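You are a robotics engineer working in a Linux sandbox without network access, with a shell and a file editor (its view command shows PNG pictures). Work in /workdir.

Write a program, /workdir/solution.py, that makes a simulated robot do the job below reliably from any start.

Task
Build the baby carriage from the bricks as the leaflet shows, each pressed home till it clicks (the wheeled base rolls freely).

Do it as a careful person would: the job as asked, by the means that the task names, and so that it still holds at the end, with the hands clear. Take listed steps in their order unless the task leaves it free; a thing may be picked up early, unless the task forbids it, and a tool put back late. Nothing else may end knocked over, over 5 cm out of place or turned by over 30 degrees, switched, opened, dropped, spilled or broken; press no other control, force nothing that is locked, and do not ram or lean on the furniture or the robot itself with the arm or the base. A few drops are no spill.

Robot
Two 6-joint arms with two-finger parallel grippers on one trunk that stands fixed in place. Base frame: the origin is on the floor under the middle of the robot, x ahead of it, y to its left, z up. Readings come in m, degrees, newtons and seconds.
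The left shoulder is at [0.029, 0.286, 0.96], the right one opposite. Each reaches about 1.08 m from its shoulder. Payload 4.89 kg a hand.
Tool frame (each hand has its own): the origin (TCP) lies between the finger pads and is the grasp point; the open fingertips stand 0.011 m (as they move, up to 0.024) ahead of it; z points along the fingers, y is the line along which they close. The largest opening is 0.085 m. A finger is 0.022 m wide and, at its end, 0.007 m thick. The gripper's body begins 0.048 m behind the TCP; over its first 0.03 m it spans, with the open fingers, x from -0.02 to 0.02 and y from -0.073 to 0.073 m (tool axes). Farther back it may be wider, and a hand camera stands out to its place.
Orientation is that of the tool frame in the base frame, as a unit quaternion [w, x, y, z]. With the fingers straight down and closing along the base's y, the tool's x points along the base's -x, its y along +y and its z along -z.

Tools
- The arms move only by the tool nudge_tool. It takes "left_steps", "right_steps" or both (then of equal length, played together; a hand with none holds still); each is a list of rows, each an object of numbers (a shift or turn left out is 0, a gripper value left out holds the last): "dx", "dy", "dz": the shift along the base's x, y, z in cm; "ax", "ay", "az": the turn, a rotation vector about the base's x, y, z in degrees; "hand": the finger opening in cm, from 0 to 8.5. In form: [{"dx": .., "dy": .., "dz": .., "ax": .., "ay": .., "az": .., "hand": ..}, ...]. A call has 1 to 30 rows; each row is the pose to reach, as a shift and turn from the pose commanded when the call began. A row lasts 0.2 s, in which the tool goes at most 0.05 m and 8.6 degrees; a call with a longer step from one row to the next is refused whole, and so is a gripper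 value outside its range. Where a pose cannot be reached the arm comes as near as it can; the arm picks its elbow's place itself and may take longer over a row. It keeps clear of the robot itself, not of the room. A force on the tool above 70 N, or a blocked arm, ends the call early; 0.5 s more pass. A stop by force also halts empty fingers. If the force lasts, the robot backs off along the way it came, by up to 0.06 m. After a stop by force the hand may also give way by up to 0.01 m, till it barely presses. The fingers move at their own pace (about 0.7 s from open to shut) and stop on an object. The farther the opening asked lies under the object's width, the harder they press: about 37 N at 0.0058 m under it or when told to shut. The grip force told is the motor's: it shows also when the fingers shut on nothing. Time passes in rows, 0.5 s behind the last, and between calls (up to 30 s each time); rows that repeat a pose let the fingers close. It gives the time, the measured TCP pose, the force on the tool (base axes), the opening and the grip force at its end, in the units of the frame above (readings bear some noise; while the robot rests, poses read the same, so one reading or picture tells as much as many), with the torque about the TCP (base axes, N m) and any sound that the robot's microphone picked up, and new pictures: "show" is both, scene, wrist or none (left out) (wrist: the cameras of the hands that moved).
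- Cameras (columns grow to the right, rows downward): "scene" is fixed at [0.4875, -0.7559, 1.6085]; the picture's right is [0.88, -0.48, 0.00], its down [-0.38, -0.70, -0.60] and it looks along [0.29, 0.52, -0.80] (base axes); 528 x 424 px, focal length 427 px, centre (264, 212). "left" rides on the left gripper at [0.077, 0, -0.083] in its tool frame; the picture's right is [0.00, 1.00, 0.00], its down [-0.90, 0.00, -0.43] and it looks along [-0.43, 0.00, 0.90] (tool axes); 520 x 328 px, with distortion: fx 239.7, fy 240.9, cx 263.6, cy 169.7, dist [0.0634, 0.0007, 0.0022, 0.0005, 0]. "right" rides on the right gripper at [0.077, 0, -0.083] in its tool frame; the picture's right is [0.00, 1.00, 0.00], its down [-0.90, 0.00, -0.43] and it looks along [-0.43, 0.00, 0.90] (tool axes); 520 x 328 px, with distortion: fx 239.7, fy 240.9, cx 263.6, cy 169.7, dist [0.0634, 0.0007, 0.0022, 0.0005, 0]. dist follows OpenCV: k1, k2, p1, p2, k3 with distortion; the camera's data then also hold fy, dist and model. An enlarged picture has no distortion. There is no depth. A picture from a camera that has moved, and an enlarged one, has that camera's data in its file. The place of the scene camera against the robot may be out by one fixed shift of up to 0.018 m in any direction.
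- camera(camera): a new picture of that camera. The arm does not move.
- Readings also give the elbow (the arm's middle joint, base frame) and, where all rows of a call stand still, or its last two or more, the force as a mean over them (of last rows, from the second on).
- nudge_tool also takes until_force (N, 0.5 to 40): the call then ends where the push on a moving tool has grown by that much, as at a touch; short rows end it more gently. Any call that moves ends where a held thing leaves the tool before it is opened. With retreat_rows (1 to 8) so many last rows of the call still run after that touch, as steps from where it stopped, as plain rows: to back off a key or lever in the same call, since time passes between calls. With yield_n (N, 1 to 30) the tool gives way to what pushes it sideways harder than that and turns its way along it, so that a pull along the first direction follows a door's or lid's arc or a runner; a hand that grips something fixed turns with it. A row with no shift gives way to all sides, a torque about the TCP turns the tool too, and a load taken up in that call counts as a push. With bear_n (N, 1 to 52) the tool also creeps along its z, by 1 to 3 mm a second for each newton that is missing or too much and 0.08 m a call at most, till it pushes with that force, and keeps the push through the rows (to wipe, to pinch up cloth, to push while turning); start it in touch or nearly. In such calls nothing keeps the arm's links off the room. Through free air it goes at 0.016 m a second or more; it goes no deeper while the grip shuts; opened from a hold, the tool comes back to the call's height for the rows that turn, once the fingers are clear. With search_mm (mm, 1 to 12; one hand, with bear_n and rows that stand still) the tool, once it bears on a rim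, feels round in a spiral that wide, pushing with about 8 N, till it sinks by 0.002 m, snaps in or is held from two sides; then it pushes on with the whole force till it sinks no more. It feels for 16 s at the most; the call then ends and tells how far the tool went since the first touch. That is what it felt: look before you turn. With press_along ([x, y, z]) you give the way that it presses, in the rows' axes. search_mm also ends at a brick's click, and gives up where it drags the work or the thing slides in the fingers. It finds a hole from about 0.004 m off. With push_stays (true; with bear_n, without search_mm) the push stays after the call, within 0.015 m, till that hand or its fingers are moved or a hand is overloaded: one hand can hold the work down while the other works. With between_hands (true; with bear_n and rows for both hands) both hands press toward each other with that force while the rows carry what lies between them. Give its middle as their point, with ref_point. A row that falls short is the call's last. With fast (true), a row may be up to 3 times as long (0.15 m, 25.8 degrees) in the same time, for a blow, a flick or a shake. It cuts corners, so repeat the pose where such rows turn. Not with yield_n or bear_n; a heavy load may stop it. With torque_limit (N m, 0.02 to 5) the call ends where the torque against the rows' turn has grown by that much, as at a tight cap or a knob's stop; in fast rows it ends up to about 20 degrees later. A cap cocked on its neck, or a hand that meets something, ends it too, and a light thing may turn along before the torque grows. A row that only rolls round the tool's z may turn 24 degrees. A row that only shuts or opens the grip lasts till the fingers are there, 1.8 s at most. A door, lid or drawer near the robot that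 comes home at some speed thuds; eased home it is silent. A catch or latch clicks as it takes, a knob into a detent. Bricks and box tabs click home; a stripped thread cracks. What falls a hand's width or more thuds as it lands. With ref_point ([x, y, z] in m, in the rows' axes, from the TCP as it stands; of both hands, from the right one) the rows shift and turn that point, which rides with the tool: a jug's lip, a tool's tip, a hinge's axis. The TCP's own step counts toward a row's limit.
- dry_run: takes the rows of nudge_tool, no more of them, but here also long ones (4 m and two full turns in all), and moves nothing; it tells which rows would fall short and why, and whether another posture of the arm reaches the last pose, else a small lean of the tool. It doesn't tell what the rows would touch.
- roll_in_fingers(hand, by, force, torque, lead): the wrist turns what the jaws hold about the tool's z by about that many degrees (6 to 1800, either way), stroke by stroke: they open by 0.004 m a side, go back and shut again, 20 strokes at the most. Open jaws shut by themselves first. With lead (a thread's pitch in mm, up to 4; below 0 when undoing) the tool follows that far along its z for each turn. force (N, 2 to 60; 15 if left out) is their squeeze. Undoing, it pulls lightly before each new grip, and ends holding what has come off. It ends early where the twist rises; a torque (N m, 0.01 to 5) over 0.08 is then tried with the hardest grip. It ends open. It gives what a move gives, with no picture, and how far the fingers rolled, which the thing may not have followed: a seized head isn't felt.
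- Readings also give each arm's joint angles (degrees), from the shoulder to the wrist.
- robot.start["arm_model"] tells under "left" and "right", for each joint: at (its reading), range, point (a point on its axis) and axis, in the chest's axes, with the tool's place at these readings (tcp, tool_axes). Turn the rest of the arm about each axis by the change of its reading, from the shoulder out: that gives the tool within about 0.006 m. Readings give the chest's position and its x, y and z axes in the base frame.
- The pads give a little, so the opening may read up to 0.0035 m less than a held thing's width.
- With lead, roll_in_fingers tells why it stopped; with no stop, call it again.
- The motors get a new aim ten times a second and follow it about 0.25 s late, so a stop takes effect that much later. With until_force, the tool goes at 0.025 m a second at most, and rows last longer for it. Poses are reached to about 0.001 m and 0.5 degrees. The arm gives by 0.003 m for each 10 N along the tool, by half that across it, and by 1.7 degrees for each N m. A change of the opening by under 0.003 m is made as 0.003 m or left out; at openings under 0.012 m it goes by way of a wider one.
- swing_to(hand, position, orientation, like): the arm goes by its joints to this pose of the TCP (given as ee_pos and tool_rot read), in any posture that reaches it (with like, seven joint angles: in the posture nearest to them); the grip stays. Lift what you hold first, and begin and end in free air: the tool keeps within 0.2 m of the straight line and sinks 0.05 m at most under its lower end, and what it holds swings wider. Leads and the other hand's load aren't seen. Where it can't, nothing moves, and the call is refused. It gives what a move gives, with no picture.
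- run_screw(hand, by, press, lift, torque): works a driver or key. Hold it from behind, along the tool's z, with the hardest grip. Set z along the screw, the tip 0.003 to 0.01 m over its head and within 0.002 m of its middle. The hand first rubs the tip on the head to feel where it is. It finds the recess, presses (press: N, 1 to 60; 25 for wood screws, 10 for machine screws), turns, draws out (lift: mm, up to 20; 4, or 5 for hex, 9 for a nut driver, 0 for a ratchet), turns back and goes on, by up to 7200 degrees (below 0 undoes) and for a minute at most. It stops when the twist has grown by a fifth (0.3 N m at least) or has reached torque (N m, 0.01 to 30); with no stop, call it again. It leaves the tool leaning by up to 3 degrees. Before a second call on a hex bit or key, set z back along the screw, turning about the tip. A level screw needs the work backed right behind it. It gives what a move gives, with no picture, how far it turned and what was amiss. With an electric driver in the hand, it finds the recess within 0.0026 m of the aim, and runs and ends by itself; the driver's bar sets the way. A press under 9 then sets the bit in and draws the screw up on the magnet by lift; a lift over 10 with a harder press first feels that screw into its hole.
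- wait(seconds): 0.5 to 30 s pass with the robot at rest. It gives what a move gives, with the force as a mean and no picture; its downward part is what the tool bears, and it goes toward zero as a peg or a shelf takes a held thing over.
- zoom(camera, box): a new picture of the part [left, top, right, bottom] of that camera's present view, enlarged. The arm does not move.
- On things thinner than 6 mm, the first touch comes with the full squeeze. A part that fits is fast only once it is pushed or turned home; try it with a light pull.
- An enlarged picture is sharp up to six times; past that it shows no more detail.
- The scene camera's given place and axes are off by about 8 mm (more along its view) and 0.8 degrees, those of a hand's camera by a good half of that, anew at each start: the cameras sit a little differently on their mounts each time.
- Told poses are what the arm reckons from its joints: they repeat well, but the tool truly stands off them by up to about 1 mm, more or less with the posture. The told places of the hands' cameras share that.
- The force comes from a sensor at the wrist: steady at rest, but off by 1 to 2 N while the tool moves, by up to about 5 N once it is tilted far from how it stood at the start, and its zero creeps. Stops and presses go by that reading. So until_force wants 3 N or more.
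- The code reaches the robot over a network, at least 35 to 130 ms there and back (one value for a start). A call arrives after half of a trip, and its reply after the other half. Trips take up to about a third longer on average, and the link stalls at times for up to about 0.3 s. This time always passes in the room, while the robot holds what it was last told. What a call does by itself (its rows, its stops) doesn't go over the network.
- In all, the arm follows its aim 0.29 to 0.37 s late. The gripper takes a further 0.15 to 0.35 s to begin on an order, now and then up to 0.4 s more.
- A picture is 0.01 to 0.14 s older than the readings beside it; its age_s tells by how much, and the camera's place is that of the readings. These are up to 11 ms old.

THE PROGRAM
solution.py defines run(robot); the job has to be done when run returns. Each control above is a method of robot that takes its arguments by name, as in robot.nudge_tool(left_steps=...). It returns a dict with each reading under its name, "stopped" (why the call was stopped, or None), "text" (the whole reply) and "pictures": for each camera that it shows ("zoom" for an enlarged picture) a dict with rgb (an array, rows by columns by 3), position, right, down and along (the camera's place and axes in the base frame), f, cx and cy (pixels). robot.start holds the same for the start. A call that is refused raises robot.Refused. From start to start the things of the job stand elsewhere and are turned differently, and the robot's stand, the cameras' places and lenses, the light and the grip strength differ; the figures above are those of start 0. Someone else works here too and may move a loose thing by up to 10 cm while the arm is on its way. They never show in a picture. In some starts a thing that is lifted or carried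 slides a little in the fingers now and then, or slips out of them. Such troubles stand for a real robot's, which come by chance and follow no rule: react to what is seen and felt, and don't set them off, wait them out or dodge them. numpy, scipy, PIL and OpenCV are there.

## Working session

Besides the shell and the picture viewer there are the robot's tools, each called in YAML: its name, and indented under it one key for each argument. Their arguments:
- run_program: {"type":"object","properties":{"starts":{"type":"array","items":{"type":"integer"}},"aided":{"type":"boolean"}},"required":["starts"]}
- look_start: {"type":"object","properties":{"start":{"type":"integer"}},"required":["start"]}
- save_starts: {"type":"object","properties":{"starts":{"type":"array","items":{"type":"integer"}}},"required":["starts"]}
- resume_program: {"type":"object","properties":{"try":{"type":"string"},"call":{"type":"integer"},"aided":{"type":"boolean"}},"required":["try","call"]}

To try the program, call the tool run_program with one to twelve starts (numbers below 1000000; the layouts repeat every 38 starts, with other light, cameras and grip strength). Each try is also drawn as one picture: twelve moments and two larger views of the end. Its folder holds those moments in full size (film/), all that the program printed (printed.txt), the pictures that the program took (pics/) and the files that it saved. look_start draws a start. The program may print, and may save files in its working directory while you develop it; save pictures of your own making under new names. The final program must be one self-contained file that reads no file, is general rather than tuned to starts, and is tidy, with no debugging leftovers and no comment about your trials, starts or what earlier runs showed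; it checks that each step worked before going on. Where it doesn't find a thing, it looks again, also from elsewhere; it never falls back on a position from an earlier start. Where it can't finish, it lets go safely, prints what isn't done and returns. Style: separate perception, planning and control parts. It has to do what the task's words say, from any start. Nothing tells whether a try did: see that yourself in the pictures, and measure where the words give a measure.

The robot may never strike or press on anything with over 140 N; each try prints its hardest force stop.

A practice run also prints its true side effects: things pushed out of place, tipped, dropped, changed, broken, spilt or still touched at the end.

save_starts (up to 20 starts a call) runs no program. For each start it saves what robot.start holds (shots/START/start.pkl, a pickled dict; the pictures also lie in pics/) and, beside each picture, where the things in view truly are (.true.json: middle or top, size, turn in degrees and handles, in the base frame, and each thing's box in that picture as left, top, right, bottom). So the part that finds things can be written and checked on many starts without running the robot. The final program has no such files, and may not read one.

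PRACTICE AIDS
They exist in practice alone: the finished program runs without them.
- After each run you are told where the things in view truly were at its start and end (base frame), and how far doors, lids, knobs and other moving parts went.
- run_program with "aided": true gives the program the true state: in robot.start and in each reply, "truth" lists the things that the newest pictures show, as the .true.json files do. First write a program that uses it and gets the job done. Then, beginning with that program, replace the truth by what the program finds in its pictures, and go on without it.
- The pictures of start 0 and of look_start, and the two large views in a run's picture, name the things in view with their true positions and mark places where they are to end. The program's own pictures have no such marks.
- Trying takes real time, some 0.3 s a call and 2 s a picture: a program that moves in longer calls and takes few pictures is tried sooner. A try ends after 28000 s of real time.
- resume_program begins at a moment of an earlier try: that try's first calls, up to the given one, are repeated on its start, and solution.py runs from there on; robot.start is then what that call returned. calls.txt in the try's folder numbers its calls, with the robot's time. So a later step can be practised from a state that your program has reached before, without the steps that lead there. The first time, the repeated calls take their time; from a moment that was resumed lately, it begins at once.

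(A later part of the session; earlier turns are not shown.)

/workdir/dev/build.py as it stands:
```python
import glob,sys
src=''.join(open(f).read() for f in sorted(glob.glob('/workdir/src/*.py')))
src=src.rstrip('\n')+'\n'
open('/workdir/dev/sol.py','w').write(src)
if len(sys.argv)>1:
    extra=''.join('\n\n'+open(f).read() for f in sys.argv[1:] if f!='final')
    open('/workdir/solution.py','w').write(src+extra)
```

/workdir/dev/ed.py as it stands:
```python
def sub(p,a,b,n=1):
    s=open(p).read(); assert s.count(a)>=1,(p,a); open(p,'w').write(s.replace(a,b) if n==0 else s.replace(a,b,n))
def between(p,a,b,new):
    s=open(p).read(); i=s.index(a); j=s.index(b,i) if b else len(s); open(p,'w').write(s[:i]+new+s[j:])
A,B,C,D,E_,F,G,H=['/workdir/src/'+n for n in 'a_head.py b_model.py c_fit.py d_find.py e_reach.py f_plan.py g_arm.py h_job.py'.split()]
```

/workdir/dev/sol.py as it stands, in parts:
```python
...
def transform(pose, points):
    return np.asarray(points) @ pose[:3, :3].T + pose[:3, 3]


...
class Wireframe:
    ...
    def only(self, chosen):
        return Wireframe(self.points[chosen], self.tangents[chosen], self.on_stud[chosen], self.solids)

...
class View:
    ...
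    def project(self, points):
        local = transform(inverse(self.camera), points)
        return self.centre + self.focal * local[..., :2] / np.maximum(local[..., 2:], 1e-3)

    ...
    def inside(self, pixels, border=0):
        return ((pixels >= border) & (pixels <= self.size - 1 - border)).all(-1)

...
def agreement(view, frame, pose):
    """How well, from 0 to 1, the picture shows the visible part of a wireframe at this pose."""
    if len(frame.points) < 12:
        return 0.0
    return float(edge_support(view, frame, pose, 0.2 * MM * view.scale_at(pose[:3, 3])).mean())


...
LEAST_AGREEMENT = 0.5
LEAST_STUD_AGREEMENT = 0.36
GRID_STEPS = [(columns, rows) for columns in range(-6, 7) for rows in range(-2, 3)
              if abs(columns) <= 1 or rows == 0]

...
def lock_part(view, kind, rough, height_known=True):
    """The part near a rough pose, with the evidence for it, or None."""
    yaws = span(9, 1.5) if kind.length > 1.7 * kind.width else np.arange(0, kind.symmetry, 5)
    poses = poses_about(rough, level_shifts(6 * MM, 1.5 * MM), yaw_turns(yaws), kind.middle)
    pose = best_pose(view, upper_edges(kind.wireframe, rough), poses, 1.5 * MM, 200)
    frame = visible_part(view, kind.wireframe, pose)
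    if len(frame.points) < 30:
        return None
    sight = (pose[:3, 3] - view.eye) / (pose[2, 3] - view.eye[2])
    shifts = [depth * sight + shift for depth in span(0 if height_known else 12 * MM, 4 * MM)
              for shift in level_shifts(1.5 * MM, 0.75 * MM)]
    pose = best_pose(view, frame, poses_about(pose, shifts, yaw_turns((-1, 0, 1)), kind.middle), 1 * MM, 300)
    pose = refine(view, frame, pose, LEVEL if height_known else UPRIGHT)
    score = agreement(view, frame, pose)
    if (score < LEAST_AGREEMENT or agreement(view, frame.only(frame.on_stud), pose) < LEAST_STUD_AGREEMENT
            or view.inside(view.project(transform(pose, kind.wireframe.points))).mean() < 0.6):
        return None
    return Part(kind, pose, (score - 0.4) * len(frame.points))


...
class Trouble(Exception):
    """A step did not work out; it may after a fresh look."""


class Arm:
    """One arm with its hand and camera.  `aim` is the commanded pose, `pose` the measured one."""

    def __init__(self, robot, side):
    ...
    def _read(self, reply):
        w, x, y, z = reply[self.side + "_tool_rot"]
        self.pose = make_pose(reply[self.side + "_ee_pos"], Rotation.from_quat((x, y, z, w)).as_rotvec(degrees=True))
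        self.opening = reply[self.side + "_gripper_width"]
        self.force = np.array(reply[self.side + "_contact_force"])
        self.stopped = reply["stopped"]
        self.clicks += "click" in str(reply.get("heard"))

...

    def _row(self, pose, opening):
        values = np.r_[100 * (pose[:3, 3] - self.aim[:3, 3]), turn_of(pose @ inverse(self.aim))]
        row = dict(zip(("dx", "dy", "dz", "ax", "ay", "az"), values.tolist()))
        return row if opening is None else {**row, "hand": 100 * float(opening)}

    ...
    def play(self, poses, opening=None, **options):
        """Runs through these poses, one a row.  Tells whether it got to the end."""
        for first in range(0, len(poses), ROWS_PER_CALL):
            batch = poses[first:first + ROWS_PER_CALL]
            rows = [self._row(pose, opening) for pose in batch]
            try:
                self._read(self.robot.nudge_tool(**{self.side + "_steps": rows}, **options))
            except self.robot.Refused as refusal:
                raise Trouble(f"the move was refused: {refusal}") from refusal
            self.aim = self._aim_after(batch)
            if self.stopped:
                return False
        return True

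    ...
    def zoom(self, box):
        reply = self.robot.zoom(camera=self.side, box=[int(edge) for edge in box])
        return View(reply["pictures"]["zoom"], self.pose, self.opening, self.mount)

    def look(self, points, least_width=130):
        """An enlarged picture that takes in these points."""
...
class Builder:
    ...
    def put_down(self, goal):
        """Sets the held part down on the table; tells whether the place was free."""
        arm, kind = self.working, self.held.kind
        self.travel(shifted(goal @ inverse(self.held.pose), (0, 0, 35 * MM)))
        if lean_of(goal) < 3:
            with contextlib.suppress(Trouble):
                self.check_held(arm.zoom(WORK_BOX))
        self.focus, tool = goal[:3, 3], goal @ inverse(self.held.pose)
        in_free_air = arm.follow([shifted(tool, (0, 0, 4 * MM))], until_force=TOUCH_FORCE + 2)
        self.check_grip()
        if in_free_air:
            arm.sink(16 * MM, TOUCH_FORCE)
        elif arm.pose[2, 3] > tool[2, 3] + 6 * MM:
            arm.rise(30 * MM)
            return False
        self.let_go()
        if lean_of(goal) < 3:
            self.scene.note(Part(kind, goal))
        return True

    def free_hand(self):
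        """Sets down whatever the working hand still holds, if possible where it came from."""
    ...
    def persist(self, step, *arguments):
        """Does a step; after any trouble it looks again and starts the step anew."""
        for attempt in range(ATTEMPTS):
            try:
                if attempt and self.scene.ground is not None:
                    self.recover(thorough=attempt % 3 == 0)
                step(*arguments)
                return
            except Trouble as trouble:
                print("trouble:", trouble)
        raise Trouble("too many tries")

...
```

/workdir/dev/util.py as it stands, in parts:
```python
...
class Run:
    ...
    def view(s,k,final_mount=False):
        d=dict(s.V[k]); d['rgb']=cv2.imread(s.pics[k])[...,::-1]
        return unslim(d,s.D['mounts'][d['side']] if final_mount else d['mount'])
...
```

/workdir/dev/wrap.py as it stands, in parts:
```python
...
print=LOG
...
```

```bash
cd /workdir; python3 - <<'EOF'
import sys; sys.path.insert(0,'dev')
from ed import *
sub(D,'''    score = agreement(view, frame, pose)
    if (score < LEAST_AGREEMENT or agreement(view, frame.only(frame.on_stud), pose) < LEAST_STUD_AGREEMENT
            or view.inside(view.project(transform(pose, kind.wireframe.points))).mean() < 0.6):
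''','''    score, stud_score = agreement(view, frame, pose), agreement(view, frame.only(frame.on_stud), pose)
    allowance = FAINTNESS_OF_BLACK if kind.colour == "black" else 0.0
    if (score < LEAST_AGREEMENT - allowance or stud_score < LEAST_STUD_AGREEMENT - allowance
            or view.inside(view.project(transform(pose, kind.wireframe.points))).mean() < 0.6):
''')
sub(D,'LEAST_STUD_AGREEMENT = 0.36\n','LEAST_STUD_AGREEMENT = 0.36\nFAINTNESS_OF_BLACK = 0.09\n')
sub(G,'''    """A step did not work out; it may after a fresh look."""
''','''    """A step did not work out; it may after a fresh look."""


# A picture that no fit can make sense of counts as trouble, too.
SETBACKS = (Trouble, ValueError, IndexError, cv2.error)
''')
sub(G,'''    def _row(self, pose, opening):''','''    def _call(self, control, **arguments):
        try:
            return control(**arguments)
        except self.robot.Refused as refusal:
            raise Trouble(f"the robot refused: {refusal}") from refusal

    def _row(self, pose, opening):''')
sub(G,'''            try:
                self._read(self.robot.nudge_tool(**{self.side + "_steps": rows}, **options))
            except self.robot.Refused as refusal:
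                raise Trouble(f"the move was refused: {refusal}") from refusal
''','''            self._read(self._call(self.robot.nudge_tool, **{self.side + "_steps": rows}, **options))
''')
sub(G,'reply = self.robot.zoom(camera=self.side, box=[int(edge) for edge in box])','reply = self._call(self.robot.zoom, camera=self.side, box=[int(edge) for edge in box])')
sub(H,'''            except Trouble as trouble:
                print("trouble:", trouble)
''','''            except SETBACKS as trouble:
                print("trouble:", trouble)
''')
sub(H,'''        with contextlib.suppress(Trouble):
            self.free_hand()
        with contextlib.suppress(Trouble):
            if self.held:''','''        with contextlib.suppress(*SETBACKS):
            self.free_hand()
        with contextlib.suppress(*SETBACKS):
            if self.held:''')
EOF
python3 dev/build.py dev/wrap.py; python3 dev/lint.py; cat src/e_reach.py
```

```text
unused run


# =============================================================================
# Planning: what the arms reach
# =============================================================================

SIDES = {"left": 1, "right": -1}
SHOULDER = np.array([0.06, 0.42, 0.96])
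ARM_LENGTH = 0.817
ARM_OFFSET = 0.134
WRIST_LINK = 0.1
WRIST_TO_TOOL = 0.242
WRIST_TURN = 160.0
FINGERS_DOWN = make_pose(turn=(0, 180, 0))


def tool_pose(position, yaw=0.0, tilt=0.0, roll=0.0):
    """The fingers point down, tilted toward the heading `yaw`; the camera rides behind them."""
    pose = make_pose(position)
    pose[:3, :3] = Rotation.from_euler("ZYX", (yaw, -tilt, roll), degrees=True).as_matrix()
    return pose @ FINGERS_DOWN


def tool_angles(tool):
    """The yaw, tilt and roll of a tool pose."""
    return Rotation.from_matrix((tool @ FINGERS_DOWN)[:3, :3]).as_euler("ZYX", degrees=True) * (1, -1, 1)


def backed_off(tool, distance):
    return shifted(tool, -distance * tool[:3, 2])


def arm_plane(side, point):
    """For a wrist at this point: the heading of the arm's plane and the wrist's (out, up) in it."""
    way = point - SHOULDER * (1, SIDES[side], 1)
    out = np.sqrt(max(way[0] ** 2 + way[1] ** 2 - ARM_OFFSET ** 2, 1e-6))
    yaw = np.degrees(np.arctan2(way[1], way[0]) + SIDES[side] * np.arctan2(ARM_OFFSET, out))
    return yaw, np.array([out, way[2]])


def wrist_joint(side, tool):
    """The heading of the arm's plane, and the (out, up) in it of the joint at the forearm's end."""
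    yaw, wrist = arm_plane(side, backed_off(tool, WRIST_TO_TOOL)[:3, 3])
    link = np.array([-tool[2, 2], tool[:3, 2] @ heading(yaw)])
    return yaw, wrist - WRIST_LINK * link / np.linalg.norm(link)


def spare_reach(side, tool):
    """How much farther the arm could stretch than this pose needs."""
    return ARM_LENGTH - float(np.linalg.norm(wrist_joint(side, tool)[1]))


def nearer_side(point):
    return max(SIDES, key=lambda side: spare_reach(side, tool_pose(point)))


def wrist_turn(side, tool):
    """The angle of the arm's last joint."""
    link = np.cross(tool[:3, 2], heading(wrist_joint(side, tool)[0] + 90))
    return np.degrees(np.arctan2(-link @ tool[:3, 1], -link @ tool[:3, 0]))


def clears_forearm(side, tool):
    """Whether the hand leans so little toward its own forearm that it cannot meet it."""
    yaw, fingers = wrist_joint(side, tool)[0], tool[:3, 2]
    return fingers[2] < -0.45 and fingers @ heading(yaw + 90 * SIDES[side]) < 0.55


def reaches(side, tool, margin=15 * MM):
    return spare_reach(side, tool) > margin and abs(wrist_turn(side, tool)) < WRIST_TURN and clears_forearm(side, tool)


def straightened(tool):
    """The pose with no more tilt than is safe while the hand turns."""
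    yaw, tilt, roll = tool_angles(tool)
    return tool_pose(tool[:3, 3], yaw, np.clip(tilt, -33, 33), roll)


def arm_boxes(side, tool, opening):
    """The hand, and one box for the wrist and forearm, in the base frame."""
    yaw, joint = wrist_joint(side, tool)
    across = -SIDES[side] * ARM_OFFSET
    forearm = Box.between(np.array([joint[0] - 0.35, -0.4 * across, joint[1] - 0.06]),
                          np.array([joint[0] + 0.06, 1.4 * across, joint[1] + 0.06]))
    shoulder = level_pose(*SHOULDER * (1, SIDES[side], 1), yaw)
    return [box.moved(tool) for box in hand_boxes(opening)] + [forearm.moved(shoulder)]


def between(side, start, goal, stride, turn_stride=7.0):
    """Even steps from one tool pose to another, turning the way that the wrist allows."""
    angles = tool_angles(start)
    change = wrap(tool_angles(goal) - angles)
    change[0] += 360 * round((wrist_turn(side, goal) - wrist_turn(side, start) - change[0]) / 360)
    shift = goal[:3, 3] - start[:3, 3]
    count = int(np.ceil(max(np.linalg.norm(shift) / stride, np.linalg.norm(change) / turn_stride, 1e-6)))
    return [tool_pose(start[:3, 3] + share * shift, *(angles + share * change))
            for share in np.arange(1, count + 1) / count]


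def viewing_pose(point, yaw, tilt, distance):
    """The tool pose from which the camera has the point in the middle of its picture."""
    tool = tool_pose((0, 0, 0), yaw, tilt)
    return shifted(tool, point - transform(tool, CAMERA_PLACE + distance * CLEAR_SIGHT))
```

run_program:
  starts: [99,100,101,102,103,104,105,106,107,108,110,111]
  aided: false

```text
start 99: the program ran to its end; ended at 922 s after 578 calls; force stops 0; side effects: none; picture: runs/027_start99/film.png
truly, at the start (base frame, m): grey wheeled base middle [0.915, -0.088, 0.758], turned 3.0 degrees; red two-by-two brick middle [0.875, 0.005, 0.752], turned -147.0 degrees; red two-by-two brick middle [0.667, 0.018, 0.752], turned 165.0 degrees; orange round brick middle [0.728, 0.043, 0.752], turned -42.0 degrees; white two-by-six building plate middle [0.885, -0.215, 0.745], turned 75.0 degrees; blue two-by-four brick middle [0.947, 0.127, 0.752], turned 0.0 degrees; blue two-by-four brick middle [0.774, -0.468, 0.752], turned -78.0 degrees; light blue two-by-two brick middle [0.66, 0.313, 0.752], turned 58.0 degrees; yellow two-by-four brick middle [0.819, 0.152, 0.752], turned -149.0 degrees; light blue two-by-two brick middle [0.718, -0.14, 0.752], turned 0.0 degrees; pink two-by-two building plate middle [0.925, 0.352, 0.745], turned 52.0 degrees; red two-by-two brick middle [0.733, 0.124, 0.752], turned -95.0 degrees; light green two-by-four brick middle [1.02, 0.209, 0.752], turned 1.0 degrees; red two-by-two brick middle [0.921, -0.39, 0.752], turned 32.0 degrees; light green two-by-three brick middle [0.79, 0.283, 0.752], turned -70.0 degrees; light green two-by-two sloped brick middle [0.79, -0.38, 0.752], turned 10.0 degrees
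truly, at the end (base frame, m): grey wheeled base middle [0.768, -0.062, 0.758], turned 61.0 degrees; red two-by-two brick middle [0.792, -0.02, 0.784], turned -119.0 degrees; orange round brick middle [0.737, -0.118, 0.784], turned -119.0 degrees; white two-by-six building plate middle [0.776, -0.048, 0.797], turned 61.0 degrees; blue two-by-four brick middle [0.792, -0.02, 0.809], turned 61.0 degrees; blue two-by-four brick middle [0.761, -0.076, 0.809], turned -119.0 degrees; light blue two-by-two brick middle [0.753, -0.09, 0.829], turned -29.0 degrees; yellow two-by-four brick middle [0.777, -0.048, 0.829], turned -119.0 degrees; light blue two-by-two brick middle [0.8, -0.006, 0.829], turned -29.0 degrees; pink two-by-two building plate middle [0.769, -0.062, 0.841], turned -29.0 degrees; red two-by-two brick middle [0.761, -0.076, 0.784], turned 151.0 degrees; light green two-by-four brick middle [0.792, -0.02, 0.848], turned 61.0 degrees; red two-by-two brick middle [0.753, -0.09, 0.848], turned -119.0 degrees; light green two-by-three brick middle [0.781, -0.042, 0.867], turned 61.0 degrees; light green two-by-two sloped brick middle [0.8, -0.006, 0.867], turned 61.0 degrees; black two-by-four brick middle [0.746, -0.105, 0.886], turned -29.0 degrees

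start 100: the program ran to its end; ended at 915 s after 511 calls; force stops 0; side effects: none; picture: runs/027_start100/film.png
truly, at the start (base frame, m): grey wheeled base middle [0.922, -0.014, 0.758], turned 146.0 degrees; red two-by-two brick middle [0.895, -0.177, 0.752], turned 32.0 degrees; red two-by-two brick middle [0.696, 0.036, 0.752], turned -125.0 degrees; orange round brick middle [0.764, 0.01, 0.752], turned 30.0 degrees; white two-by-six building plate middle [0.669, -0.251, 0.745], turned -91.0 degrees; blue two-by-four brick middle [0.862, 0.439, 0.752], turned -117.0 degrees; blue two-by-four brick middle [0.764, -0.29, 0.752], turned -113.0 degrees; light blue two-by-two brick middle [0.76, 0.076, 0.752], turned -13.0 degrees; yellow two-by-four brick middle [0.779, -0.087, 0.752], turned 50.0 degrees; light blue two-by-two brick middle [0.882, -0.25, 0.752], turned -124.0 degrees; pink two-by-two building plate middle [0.873, 0.244, 0.745], turned -18.0 degrees; red two-by-two brick middle [1.005, 0.255, 0.752], turned 100.0 degrees; light green two-by-four brick middle [0.872, 0.172, 0.752], turned 99.0 degrees; red two-by-two brick middle [0.702, -0.118, 0.752], turned -107.0 degrees; light green two-by-three brick middle [0.791, 0.146, 0.752], turned -70.0 degrees; light green two-by-two sloped brick middle [0.764, -0.174, 0.752], turned 12.0 degrees
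truly, at the end (base frame, m): grey wheeled base middle [0.764, -0.016, 0.758], turned 59.0 degrees; red two-by-two brick middle [0.748, -0.044, 0.848], turned -121.0 degrees; red two-by-two brick middle [0.756, -0.029, 0.784], turned 149.0 degrees; orange round brick middle [0.731, -0.071, 0.784], turned -31.0 degrees; white two-by-six building plate middle [0.772, -0.002, 0.797], turned -121.0 degrees; blue two-by-four brick middle [0.756, -0.03, 0.809], turned 59.0 degrees; blue two-by-four brick middle [0.789, 0.025, 0.809], turned -121.0 degrees; light blue two-by-two brick middle [0.748, -0.044, 0.829], turned -121.0 degrees; yellow two-by-four brick middle [0.772, -0.002, 0.829], turned -121.0 degrees; light blue two-by-two brick middle [0.797, 0.039, 0.829], turned -31.0 degrees; pink two-by-two building plate middle [0.764, -0.016, 0.841], turned 149.0 degrees; red two-by-two brick middle [0.74, -0.058, 0.867], turned -31.0 degrees; light green two-by-four brick middle [0.789, 0.025, 0.848], turned -121.0 degrees; red two-by-two brick middle [0.789, 0.025, 0.784], turned -121.0 degrees; light green two-by-three brick middle [0.777, 0.004, 0.867], turned 59.0 degrees; light green two-by-two sloped brick middle [0.798, 0.039, 0.867], turned 59.0 degrees

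start 101: the program ran to its end; ended at 866 s after 530 calls; force stops 0; side effects: none; picture: runs/027_start101/film.png
truly, at the start (base frame, m): grey wheeled base middle [0.779, -0.088, 0.758], turned -90.0 degrees; red two-by-two brick middle [0.758, 0.038, 0.752], turned -55.0 degrees; red two-by-two brick middle [0.652, 0.096, 0.752], turned 39.0 degrees; orange round brick middle [0.645, 0.032, 0.752], turned -27.0 degrees; white two-by-six building plate middle [0.742, -0.271, 0.745], turned 38.0 degrees; blue two-by-four brick middle [0.743, 0.14, 0.752], turned 91.0 degrees; blue two-by-four brick middle [0.916, -0.151, 0.752], turned 20.0 degrees; light blue two-by-two brick middle [0.808, 0.225, 0.752], turned -111.0 degrees; yellow two-by-four brick middle [0.713, 0.306, 0.752], turned 2.0 degrees; light blue two-by-two brick middle [0.829, -0.378, 0.752], turned 165.0 degrees; pink two-by-two building plate middle [0.81, 0.168, 0.745], turned -171.0 degrees; red two-by-two brick middle [0.709, 0.512, 0.752], turned 10.0 degrees; light green two-by-four brick middle [0.839, 0.043, 0.752], turned -166.0 degrees; red two-by-two brick middle [0.74, -0.375, 0.752], turned 17.0 degrees; light green two-by-three brick middle [0.82, 0.37, 0.752], turned 5.0 degrees; light green two-by-two sloped brick middle [0.656, -0.07, 0.752], turned -138.0 degrees
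truly, at the end (base frame, m): grey wheeled base middle [0.743, -0.077, 0.758], turned -120.0 degrees; red two-by-two brick middle [0.768, -0.036, 0.784], turned -30.0 degrees; red two-by-two brick middle [0.72, -0.119, 0.867], turned -30.0 degrees; orange round brick middle [0.711, -0.132, 0.784], turned 150.0 degrees; white two-by-six building plate middle [0.752, -0.063, 0.797], turned 60.0 degrees; blue two-by-four brick middle [0.736, -0.091, 0.809], turned 60.0 degrees; blue two-by-four brick middle [0.768, -0.036, 0.809], turned 60.0 degrees; light blue two-by-two brick middle [0.776, -0.022, 0.829], turned -30.0 degrees; yellow two-by-four brick middle [0.752, -0.064, 0.829], turned 60.0 degrees; light blue two-by-two brick middle [0.728, -0.105, 0.828], turned 60.0 degrees; pink two-by-two building plate middle [0.744, -0.078, 0.841], turned 60.0 degrees; red two-by-two brick middle [0.735, -0.091, 0.784], turned -120.0 degrees; light green two-by-four brick middle [0.768, -0.036, 0.848], turned -120.0 degrees; red two-by-two brick middle [0.728, -0.105, 0.848], turned -120.0 degrees; light green two-by-three brick middle [0.756, -0.057, 0.867], turned 60.0 degrees; light green two-by-two sloped brick middle [0.776, -0.022, 0.867], turned 60.0 degrees

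start 102: the program ran to its end; ended at 871 s after 532 calls; force stops 0; side effects: none; picture: runs/027_start102/film.png
truly, at the start (base frame, m): grey wheeled base middle [0.848, -0.132, 0.758], turned 166.0 degrees; red two-by-two brick middle [0.666, -0.436, 0.752], turned -58.0 degrees; red two-by-two brick middle [0.639, -0.254, 0.752], turned 31.0 degrees; orange round brick middle [0.759, 0.314, 0.752], turned 35.0 degrees; white two-by-six building plate middle [0.984, -0.365, 0.745], turned -51.0 degrees; blue two-by-four brick middle [0.899, 0.222, 0.752], turned -166.0 degrees; blue two-by-four brick middle [0.858, -0.246, 0.752], turned 41.0 degrees; light blue two-by-two brick middle [0.66, -0.086, 0.752], turned 70.0 degrees; yellow two-by-four brick middle [0.892, 0.062, 0.752], turned 73.0 degrees; light blue two-by-two brick middle [0.754, -0.429, 0.752], turned 94.0 degrees; pink two-by-two building plate middle [0.698, 0.203, 0.745], turned 14.0 degrees; red two-by-two brick middle [0.798, 0.236, 0.752], turned -73.0 degrees; light green two-by-four brick middle [0.914, 0.319, 0.752], turned 35.0 degrees; red two-by-two brick middle [0.769, -0.597, 0.752], turned -143.0 degrees; light green two-by-three brick middle [0.726, 0.115, 0.752], turned 136.0 degrees; light green two-by-two sloped brick middle [0.852, -0.32, 0.752], turned 98.0 degrees
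truly, at the end (base frame, m): grey wheeled base middle [0.77, -0.052, 0.758], turned 43.0 degrees; red two-by-two brick middle [0.806, -0.02, 0.784], turned 43.0 degrees; orange round brick middle [0.724, -0.096, 0.784], turned -137.0 degrees; white two-by-six building plate middle [0.782, -0.041, 0.797], turned 43.0 degrees; blue two-by-four brick middle [0.806, -0.02, 0.809], turned -137.0 degrees; blue two-by-four brick middle [0.759, -0.063, 0.809], turned -137.0 degrees; light blue two-by-two brick middle [0.747, -0.074, 0.828], turned -47.0 degrees; yellow two-by-four brick middle [0.782, -0.042, 0.829], turned 43.0 degrees; light blue two-by-two brick middle [0.817, -0.009, 0.829], turned 133.0 degrees; pink two-by-two building plate middle [0.771, -0.053, 0.841], turned -137.0 degrees; red two-by-two brick middle [0.759, -0.063, 0.784], turned 133.0 degrees; light green two-by-four brick middle [0.806, -0.02, 0.848], turned 43.0 degrees; red two-by-two brick middle [0.747, -0.075, 0.848], turned 133.0 degrees; light green two-by-three brick middle [0.788, -0.036, 0.867], turned -137.0 degrees; light green two-by-two sloped brick middle [0.818, -0.009, 0.867], turned 43.0 degrees; black two-by-four brick middle [0.736, -0.086, 0.886], turned -47.0 degrees

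start 103: the program ran to its end; ended at 879 s after 515 calls; force stops 0; side effects: none; picture: runs/027_start103/film.png
truly, at the start (base frame, m): grey wheeled base middle [0.905, -0.011, 0.758], turned -88.0 degrees; red two-by-two brick middle [0.851, -0.233, 0.752], turned -35.0 degrees; red two-by-two brick middle [0.983, -0.266, 0.752], turned 12.0 degrees; orange round brick middle [0.932, 0.259, 0.752], turned -102.0 degrees; white two-by-six building plate middle [0.848, -0.154, 0.745], turned -157.0 degrees; blue two-by-four brick middle [0.709, 0.308, 0.752], turned 35.0 degrees; blue two-by-four brick middle [0.931, -0.352, 0.752], turned -166.0 degrees; light blue two-by-two brick middle [0.795, 0.22, 0.752], turned -68.0 degrees; yellow two-by-four brick middle [0.772, 0.024, 0.752], turned -122.0 degrees; light blue two-by-two brick middle [0.726, -0.362, 0.752], turned -30.0 degrees; pink two-by-two building plate middle [0.981, 0.323, 0.745], turned 171.0 degrees; red two-by-two brick middle [0.67, -0.026, 0.752], turned 153.0 degrees; light green two-by-four brick middle [0.871, 0.157, 0.752], turned 82.0 degrees; red two-by-two brick middle [0.765, -0.207, 0.752], turned 1.0 degrees; light green two-by-three brick middle [0.826, 0.306, 0.752], turned 170.0 degrees; light green two-by-two sloped brick middle [0.669, -0.295, 0.752], turned -98.0 degrees
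truly, at the end (base frame, m): grey wheeled base middle [0.761, -0.018, 0.758], turned -90.0 degrees; red two-by-two brick middle [0.762, -0.05, 0.848], turned -90.0 degrees; red two-by-two brick middle [0.762, -0.066, 0.867], turned -90.0 degrees; orange round brick middle [0.761, -0.082, 0.784], turned 180.0 degrees; white two-by-six building plate middle [0.761, -0.002, 0.797], turned -90.0 degrees; blue two-by-four brick middle [0.761, -0.034, 0.809], turned -90.0 degrees; blue two-by-four brick middle [0.761, 0.03, 0.809], turned -90.0 degrees; light blue two-by-two brick middle [0.762, 0.046, 0.829], turned 0.0 degrees; yellow two-by-four brick middle [0.761, -0.002, 0.829], turned -90.0 degrees; light blue two-by-two brick middle [0.761, -0.05, 0.829], turned -90.0 degrees; pink two-by-two building plate middle [0.762, -0.018, 0.841], turned 90.0 degrees; red two-by-two brick middle [0.761, -0.034, 0.784], turned 90.0 degrees; light green two-by-four brick middle [0.762, 0.03, 0.848], turned -90.0 degrees; red two-by-two brick middle [0.761, 0.03, 0.784], turned 90.0 degrees; light green two-by-three brick middle [0.762, 0.006, 0.867], turned -90.0 degrees; light green two-by-two sloped brick middle [0.762, 0.046, 0.867], turned 90.0 degrees

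start 104: the program ran to its end; ended at 952 s after 578 calls; force stops 0; side effects: none; picture: runs/027_start104/film.png
truly, at the start (base frame, m): grey wheeled base middle [0.894, 0.072, 0.758], turned 91.0 degrees; red two-by-two brick middle [0.785, -0.262, 0.752], turned -75.0 degrees; red two-by-two brick middle [0.966, -0.047, 0.752], turned 141.0 degrees; orange round brick middle [0.786, 0.108, 0.752], turned -84.0 degrees; white two-by-six building plate middle [0.733, -0.164, 0.745], turned -173.0 degrees; blue two-by-four brick middle [1.015, 0.359, 0.752], turned 139.0 degrees; blue two-by-four brick middle [0.957, -0.267, 0.752], turned 101.0 degrees; light blue two-by-two brick middle [0.85, 0.278, 0.752], turned 20.0 degrees; yellow two-by-four brick middle [0.775, -0.021, 0.752], turned 40.0 degrees; light blue two-by-two brick middle [0.802, -0.102, 0.752], turned 45.0 degrees; pink two-by-two building plate middle [0.873, 0.362, 0.745], turned 20.0 degrees; red two-by-two brick middle [0.855, 0.196, 0.752], turned 154.0 degrees; light green two-by-four brick middle [0.96, 0.246, 0.752], turned -150.0 degrees; red two-by-two brick middle [0.754, -0.323, 0.752], turned 163.0 degrees; light green two-by-three brick middle [1.003, 0.125, 0.752], turned -43.0 degrees; light green two-by-two sloped brick middle [0.829, -0.436, 0.752], turned -144.0 degrees
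truly, at the end (base frame, m): grey wheeled base middle [0.765, -0.015, 0.758], turned 59.0 degrees; red two-by-two brick middle [0.789, 0.027, 0.784], turned -30.0 degrees; red two-by-two brick middle [0.741, -0.056, 0.867], turned -30.0 degrees; orange round brick middle [0.732, -0.07, 0.784], turned 150.0 degrees; white two-by-six building plate middle [0.773, -0.001, 0.797], turned -121.0 degrees; blue two-by-four brick middle [0.789, 0.027, 0.809], turned -121.0 degrees; blue two-by-four brick middle [0.757, -0.029, 0.809], turned 59.0 degrees; light blue two-by-two brick middle [0.749, -0.042, 0.828], turned -121.0 degrees; yellow two-by-four brick middle [0.773, -0.001, 0.829], turned 59.0 degrees; light blue two-by-two brick middle [0.797, 0.04, 0.829], turned 149.0 degrees; pink two-by-two building plate middle [0.765, -0.015, 0.841], turned -121.0 degrees; red two-by-two brick middle [0.749, -0.043, 0.848], turned 59.0 degrees; light green two-by-four brick middle [0.79, 0.026, 0.848], turned -121.0 degrees; red two-by-two brick middle [0.757, -0.028, 0.784], turned 60.0 degrees; light green two-by-three brick middle [0.777, 0.006, 0.867], turned 59.0 degrees; light green two-by-two sloped brick middle [0.798, 0.04, 0.867], turned 60.0 degrees

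start 105: the program ran to its end; ended at 863 s after 484 calls; force stops 0; side effects: none; picture: runs/027_start105/film.png
truly, at the start (base frame, m): grey wheeled base middle [0.887, -0.049, 0.758], turned 95.0 degrees; red two-by-two brick middle [0.958, -0.194, 0.752], turned 77.0 degrees; red two-by-two brick middle [0.909, -0.422, 0.752], turned 30.0 degrees; orange round brick middle [0.912, 0.317, 0.752], turned 156.0 degrees; white two-by-six building plate middle [0.868, -0.331, 0.745], turned 124.0 degrees; blue two-by-four brick middle [0.814, 0.513, 0.752], turned 73.0 degrees; blue two-by-four brick middle [0.772, -0.147, 0.752], turned 73.0 degrees; light blue two-by-two brick middle [0.912, 0.099, 0.752], turned -34.0 degrees; yellow two-by-four brick middle [0.858, 0.416, 0.752], turned -14.0 degrees; light blue two-by-two brick middle [0.712, -0.224, 0.752], turned 44.0 degrees; pink two-by-two building plate middle [0.699, 0.424, 0.745], turned 66.0 degrees; red two-by-two brick middle [0.832, 0.256, 0.752], turned -12.0 degrees; light green two-by-four brick middle [0.755, 0.342, 0.752], turned 57.0 degrees; red two-by-two brick middle [0.856, -0.509, 0.752], turned -114.0 degrees; light green two-by-three brick middle [0.683, 0.122, 0.752], turned -161.0 degrees; light green two-by-two sloped brick middle [0.865, -0.228, 0.752], turned 24.0 degrees
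truly, at the end (base frame, m): grey wheeled base middle [0.765, 0.015, 0.758], turned 134.0 degrees; red two-by-two brick middle [0.799, -0.019, 0.867], turned 44.0 degrees; red two-by-two brick middle [0.788, -0.007, 0.848], turned -46.0 degrees; orange round brick middle [0.81, -0.03, 0.784], turned 135.0 degrees; white two-by-six building plate middle [0.754, 0.027, 0.797], turned -46.0 degrees; blue two-by-four brick middle [0.777, 0.004, 0.809], turned -46.0 degrees; blue two-by-four brick middle [0.732, 0.05, 0.809], turned 135.0 degrees; light blue two-by-two brick middle [0.721, 0.061, 0.829], turned 135.0 degrees; yellow two-by-four brick middle [0.754, 0.027, 0.829], turned 134.0 degrees; light blue two-by-two brick middle [0.788, -0.007, 0.828], turned -46.0 degrees; pink two-by-two building plate middle [0.766, 0.016, 0.841], turned 44.0 degrees; red two-by-two brick middle [0.732, 0.05, 0.784], turned 134.0 degrees; light green two-by-four brick middle [0.732, 0.05, 0.848], turned 134.0 degrees; red two-by-two brick middle [0.777, 0.004, 0.784], turned -136.0 degrees; light green two-by-three brick middle [0.749, 0.033, 0.867], turned 135.0 degrees; light green two-by-two sloped brick middle [0.721, 0.061, 0.867], turned 134.0 degrees

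start 106: the program ran to its end; ended at 904 s after 556 calls; force stops 0; side effects: none; picture: runs/027_start106/film.png
truly, at the start (base frame, m): grey wheeled base middle [0.788, -0.111, 0.758], turned 34.0 degrees; red two-by-two brick middle [0.627, -0.139, 0.752], turned 44.0 degrees; red two-by-two brick middle [0.7, -0.567, 0.752], turned 13.0 degrees; orange round brick middle [0.796, 0.132, 0.752], turned -38.0 degrees; white two-by-six building plate middle [0.776, -0.276, 0.745], turned -84.0 degrees; blue two-by-four brick middle [0.939, -0.081, 0.752], turned -30.0 degrees; blue two-by-four brick middle [0.94, -0.359, 0.752], turned -31.0 degrees; light blue two-by-two brick middle [0.648, 0.213, 0.752], turned 2.0 degrees; yellow two-by-four brick middle [0.848, -0.271, 0.752], turned 158.0 degrees; light blue two-by-two brick middle [0.764, -0.596, 0.752], turned 139.0 degrees; pink two-by-two building plate middle [0.721, 0.037, 0.745], turned 139.0 degrees; red two-by-two brick middle [0.898, 0.023, 0.752], turned 41.0 degrees; light green two-by-four brick middle [0.964, 0.138, 0.752], turned -99.0 degrees; red two-by-two brick middle [0.679, -0.334, 0.752], turned -141.0 degrees; light green two-by-three brick middle [0.869, 0.124, 0.752], turned 25.0 degrees; light green two-by-two sloped brick middle [0.811, -0.423, 0.752], turned 57.0 degrees
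truly, at the end (base frame, m): grey wheeled base middle [0.77, -0.051, 0.758], turned 44.0 degrees; red two-by-two brick middle [0.758, -0.062, 0.784], turned -46.0 degrees; red two-by-two brick middle [0.805, -0.018, 0.784], turned 44.0 degrees; orange round brick middle [0.724, -0.095, 0.784], turned -137.0 degrees; white two-by-six building plate middle [0.782, -0.04, 0.797], turned 44.0 degrees; blue two-by-four brick middle [0.805, -0.018, 0.809], turned 44.0 degrees; blue two-by-four brick middle [0.758, -0.062, 0.809], turned -136.0 degrees; light blue two-by-two brick middle [0.747, -0.073, 0.828], turned -137.0 degrees; yellow two-by-four brick middle [0.782, -0.04, 0.829], turned -136.0 degrees; light blue two-by-two brick middle [0.816, -0.007, 0.829], turned -137.0 degrees; pink two-by-two building plate middle [0.77, -0.051, 0.841], turned 43.0 degrees; red two-by-two brick middle [0.735, -0.084, 0.867], turned 43.0 degrees; light green two-by-four brick middle [0.805, -0.018, 0.848], turned 44.0 degrees; red two-by-two brick middle [0.747, -0.073, 0.848], turned 43.0 degrees; light green two-by-three brick middle [0.788, -0.035, 0.867], turned 44.0 degrees; light green two-by-two sloped brick middle [0.817, -0.007, 0.867], turned 43.0 degrees

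start 107: the program ran to its end; ended at 875 s after 519 calls; force stops 0; side effects: none; picture: runs/027_start107/film.png
truly, at the start (base frame, m): grey wheeled base middle [0.919, -0.009, 0.758], turned -97.0 degrees; red two-by-two brick middle [0.953, -0.236, 0.752], turned 49.0 degrees; red two-by-two brick middle [0.77, -0.045, 0.752], turned -167.0 degrees; orange round brick middle [0.855, 0.142, 0.752], turned -14.0 degrees; white two-by-six building plate middle [0.86, -0.527, 0.745], turned -67.0 degrees; blue two-by-four brick middle [0.806, 0.4, 0.752], turned 47.0 degrees; blue two-by-four brick middle [0.685, -0.211, 0.752], turned 108.0 degrees; light blue two-by-two brick middle [0.688, 0.328, 0.752], turned 123.0 degrees; yellow two-by-four brick middle [0.829, 0.2, 0.752], turned 0.0 degrees; light blue two-by-two brick middle [0.814, -0.132, 0.752], turned 148.0 degrees; pink two-by-two building plate middle [0.7, 0.267, 0.745], turned 98.0 degrees; red two-by-two brick middle [0.846, 0.312, 0.752], turned -161.0 degrees; light green two-by-four brick middle [0.728, 0.185, 0.752], turned -77.0 degrees; red two-by-two brick middle [0.731, -0.325, 0.752], turned -28.0 degrees; light green two-by-three brick middle [0.954, 0.242, 0.752], turned 27.0 degrees; light green two-by-two sloped brick middle [0.883, -0.173, 0.752], turned 160.0 degrees
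truly, at the end (base frame, m): grey wheeled base middle [0.774, -0.049, 0.758], turned -134.0 degrees; red two-by-two brick middle [0.741, -0.084, 0.867], turned -44.0 degrees; red two-by-two brick middle [0.808, -0.014, 0.784], turned -134.0 degrees; orange round brick middle [0.73, -0.095, 0.784], turned -134.0 degrees; white two-by-six building plate middle [0.786, -0.037, 0.797], turned 46.0 degrees; blue two-by-four brick middle [0.763, -0.06, 0.809], turned -134.0 degrees; blue two-by-four brick middle [0.808, -0.014, 0.809], turned -134.0 degrees; light blue two-by-two brick middle [0.752, -0.072, 0.828], turned -44.0 degrees; yellow two-by-four brick middle [0.786, -0.037, 0.829], turned 46.0 degrees; light blue two-by-two brick middle [0.819, -0.003, 0.829], turned -134.0 degrees; pink two-by-two building plate middle [0.775, -0.049, 0.841], turned -44.0 degrees; red two-by-two brick middle [0.763, -0.06, 0.784], turned 46.0 degrees; light green two-by-four brick middle [0.808, -0.015, 0.848], turned 46.0 degrees; red two-by-two brick middle [0.752, -0.072, 0.848], turned -134.0 degrees; light green two-by-three brick middle [0.791, -0.032, 0.867], turned 46.0 degrees; light green two-by-two sloped brick middle [0.819, -0.003, 0.867], turned 46.0 degrees

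start 108: the program ran to its end; ended at 898 s after 560 calls; force stops 0; side effects: none; picture: runs/027_start108/film.png
truly, at the start (base frame, m): grey wheeled base middle [0.866, -0.068, 0.758], turned -97.0 degrees; red two-by-two brick middle [0.693, -0.308, 0.752], turned -129.0 degrees; red two-by-two brick middle [0.695, -0.377, 0.752], turned 151.0 degrees; orange round brick middle [0.628, -0.078, 0.752], turned -132.0 degrees; white two-by-six building plate middle [0.878, -0.236, 0.745], turned 171.0 degrees; blue two-by-four brick middle [0.681, 0.369, 0.752], turned 131.0 degrees; blue two-by-four brick middle [0.755, 0.021, 0.752], turned -158.0 degrees; light blue two-by-two brick middle [0.84, 0.066, 0.752], turned -82.0 degrees; yellow two-by-four brick middle [0.663, 0.191, 0.752], turned -101.0 degrees; light blue two-by-two brick middle [0.75, -0.185, 0.752], turned -101.0 degrees; pink two-by-two building plate middle [0.663, 0.272, 0.745], turned -102.0 degrees; red two-by-two brick middle [0.816, 0.314, 0.752], turned 116.0 degrees; light green two-by-four brick middle [0.763, 0.213, 0.752], turned -154.0 degrees; red two-by-two brick middle [0.76, -0.343, 0.752], turned 179.0 degrees; light green two-by-three brick middle [0.877, 0.417, 0.752], turned -96.0 degrees; light green two-by-two sloped brick middle [0.841, -0.396, 0.752], turned -178.0 degrees
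truly, at the end (base frame, m): grey wheeled base middle [0.702, -0.101, 0.758], turned -119.0 degrees; red two-by-two brick middle [0.726, -0.059, 0.784], turned -119.0 degrees; orange round brick middle [0.671, -0.157, 0.784], turned 151.0 degrees; white two-by-six building plate middle [0.71, -0.087, 0.797], turned -119.0 degrees; blue two-by-four brick middle [0.726, -0.059, 0.809], turned -119.0 degrees; blue two-by-four brick middle [0.695, -0.115, 0.809], turned 61.0 degrees; light blue two-by-two brick middle [0.734, -0.045, 0.829], turned 61.0 degrees; yellow two-by-four brick middle [0.71, -0.087, 0.829], turned -119.0 degrees; light blue two-by-two brick middle [0.687, -0.129, 0.829], turned 151.0 degrees; pink two-by-two building plate middle [0.703, -0.101, 0.841], turned 151.0 degrees; red two-by-two brick middle [0.687, -0.129, 0.848], turned -29.0 degrees; light green two-by-four brick middle [0.726, -0.059, 0.848], turned -119.0 degrees; red two-by-two brick middle [0.694, -0.115, 0.784], turned 61.0 degrees; light green two-by-three brick middle [0.715, -0.08, 0.867], turned -119.0 degrees; light green two-by-two sloped brick middle [0.734, -0.045, 0.867], turned 61.0 degrees; black two-by-four brick middle [0.68, -0.144, 0.886], turned 151.0 degrees

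start 110: the program ran to its end; ended at 872 s after 529 calls; force stops 0; side effects: none; picture: runs/027_start110/film.png
truly, at the start (base frame, m): grey wheeled base middle [0.935, -0.098, 0.758], turned -67.0 degrees; red two-by-two brick middle [0.95, -0.434, 0.752], turned 8.0 degrees; red two-by-two brick middle [0.808, -0.248, 0.752], turned 121.0 degrees; orange round brick middle [0.629, 0.079, 0.752], turned 138.0 degrees; white two-by-six building plate middle [0.758, -0.372, 0.745], turned 99.0 degrees; blue two-by-four brick middle [0.668, 0.321, 0.752], turned 142.0 degrees; blue two-by-four brick middle [0.795, -0.094, 0.752], turned 165.0 degrees; light blue two-by-two brick middle [0.719, -0.015, 0.752], turned -80.0 degrees; yellow two-by-four brick middle [0.92, 0.1, 0.752], turned 116.0 degrees; light blue two-by-two brick middle [0.702, -0.466, 0.752], turned 103.0 degrees; pink two-by-two building plate middle [0.727, 0.058, 0.745], turned -5.0 degrees; red two-by-two brick middle [0.798, 0.039, 0.752], turned 64.0 degrees; light green two-by-four brick middle [0.868, 0.251, 0.752], turned 27.0 degrees; red two-by-two brick middle [0.728, -0.179, 0.752], turned 111.0 degrees; light green two-by-three brick middle [0.627, 0.23, 0.752], turned -78.0 degrees; light green two-by-two sloped brick middle [0.836, -0.346, 0.752], turned -77.0 degrees
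truly, at the end (base frame, m): grey wheeled base middle [0.707, 0.114, 0.758], turned -46.0 degrees; red two-by-two brick middle [0.729, 0.091, 0.848], turned 44.0 degrees; orange round brick middle [0.751, 0.068, 0.784], turned 44.0 degrees; white two-by-six building plate middle [0.695, 0.125, 0.797], turned -46.0 degrees; blue two-by-four brick middle [0.673, 0.148, 0.809], turned -46.0 degrees; blue two-by-four brick middle [0.718, 0.103, 0.809], turned 135.0 degrees; light blue two-by-two brick middle [0.729, 0.091, 0.828], turned -135.0 degrees; yellow two-by-four brick middle [0.696, 0.125, 0.829], turned -46.0 degrees; light blue two-by-two brick middle [0.662, 0.16, 0.829], turned -136.0 degrees; pink two-by-two building plate middle [0.707, 0.114, 0.841], turned -46.0 degrees; red two-by-two brick middle [0.673, 0.148, 0.784], turned -136.0 degrees; light green two-by-four brick middle [0.673, 0.148, 0.848], turned 134.0 degrees; red two-by-two brick middle [0.718, 0.102, 0.784], turned 44.0 degrees; light green two-by-three brick middle [0.69, 0.131, 0.867], turned 134.0 degrees; light green two-by-two sloped brick middle [0.662, 0.16, 0.867], turned 134.0 degrees; black two-by-four brick middle [0.741, 0.08, 0.886], turned 44.0 degrees

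start 111: the program ran to its end; ended at 858 s after 509 calls; force stops 0; side effects: none; picture: runs/027_start111/film.png
truly, at the start (base frame, m): grey wheeled base middle [0.85, 0.053, 0.758], turned 146.0 degrees; red two-by-two brick middle [0.635, -0.326, 0.752], turned 113.0 degrees; red two-by-two brick middle [0.704, 0.069, 0.752], turned -83.0 degrees; orange round brick middle [0.706, 0.142, 0.752], turned -68.0 degrees; white two-by-six building plate middle [0.788, -0.189, 0.745], turned -83.0 degrees; blue two-by-four brick middle [0.986, 0.21, 0.752], turned -118.0 degrees; blue two-by-four brick middle [0.912, -0.316, 0.752], turned -126.0 degrees; light blue two-by-two brick middle [0.854, 0.195, 0.752], turned -46.0 degrees; yellow two-by-four brick middle [1.06, 0.225, 0.752], turned -122.0 degrees; light blue two-by-two brick middle [0.671, -0.102, 0.752], turned -7.0 degrees; pink two-by-two building plate middle [0.769, 0.519, 0.745], turned -121.0 degrees; red two-by-two brick middle [0.857, 0.392, 0.752], turned -167.0 degrees; light green two-by-four brick middle [0.709, 0.303, 0.752], turned -140.0 degrees; red two-by-two brick middle [0.814, -0.324, 0.752], turned -135.0 degrees; light green two-by-three brick middle [0.631, 0.039, 0.752], turned 0.0 degrees; light green two-by-two sloped brick middle [0.823, -0.075, 0.752], turned -172.0 degrees
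truly, at the end (base frame, m): grey wheeled base middle [0.763, -0.018, 0.758], turned 60.0 degrees; red two-by-two brick middle [0.748, -0.046, 0.848], turned -30.0 degrees; red two-by-two brick middle [0.788, 0.024, 0.784], turned -30.0 degrees; orange round brick middle [0.731, -0.073, 0.784], turned 150.0 degrees; white two-by-six building plate middle [0.772, -0.004, 0.797], turned -120.0 degrees; blue two-by-four brick middle [0.788, 0.024, 0.809], turned 60.0 degrees; blue two-by-four brick middle [0.756, -0.032, 0.809], turned 60.0 degrees; light blue two-by-two brick middle [0.796, 0.037, 0.829], turned 60.0 degrees; yellow two-by-four brick middle [0.772, -0.004, 0.829], turned 60.0 degrees; light blue two-by-two brick middle [0.748, -0.046, 0.829], turned 150.0 degrees; pink two-by-two building plate middle [0.764, -0.018, 0.841], turned 60.0 degrees; red two-by-two brick middle [0.755, -0.032, 0.784], turned 60.0 degrees; light green two-by-four brick middle [0.788, 0.023, 0.848], turned -120.0 degrees; red two-by-two brick middle [0.74, -0.06, 0.867], turned 150.0 degrees; light green two-by-three brick middle [0.776, 0.003, 0.867], turned 60.0 degrees; light green two-by-two sloped brick middle [0.796, 0.037, 0.867], turned 60.0 degrees
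```

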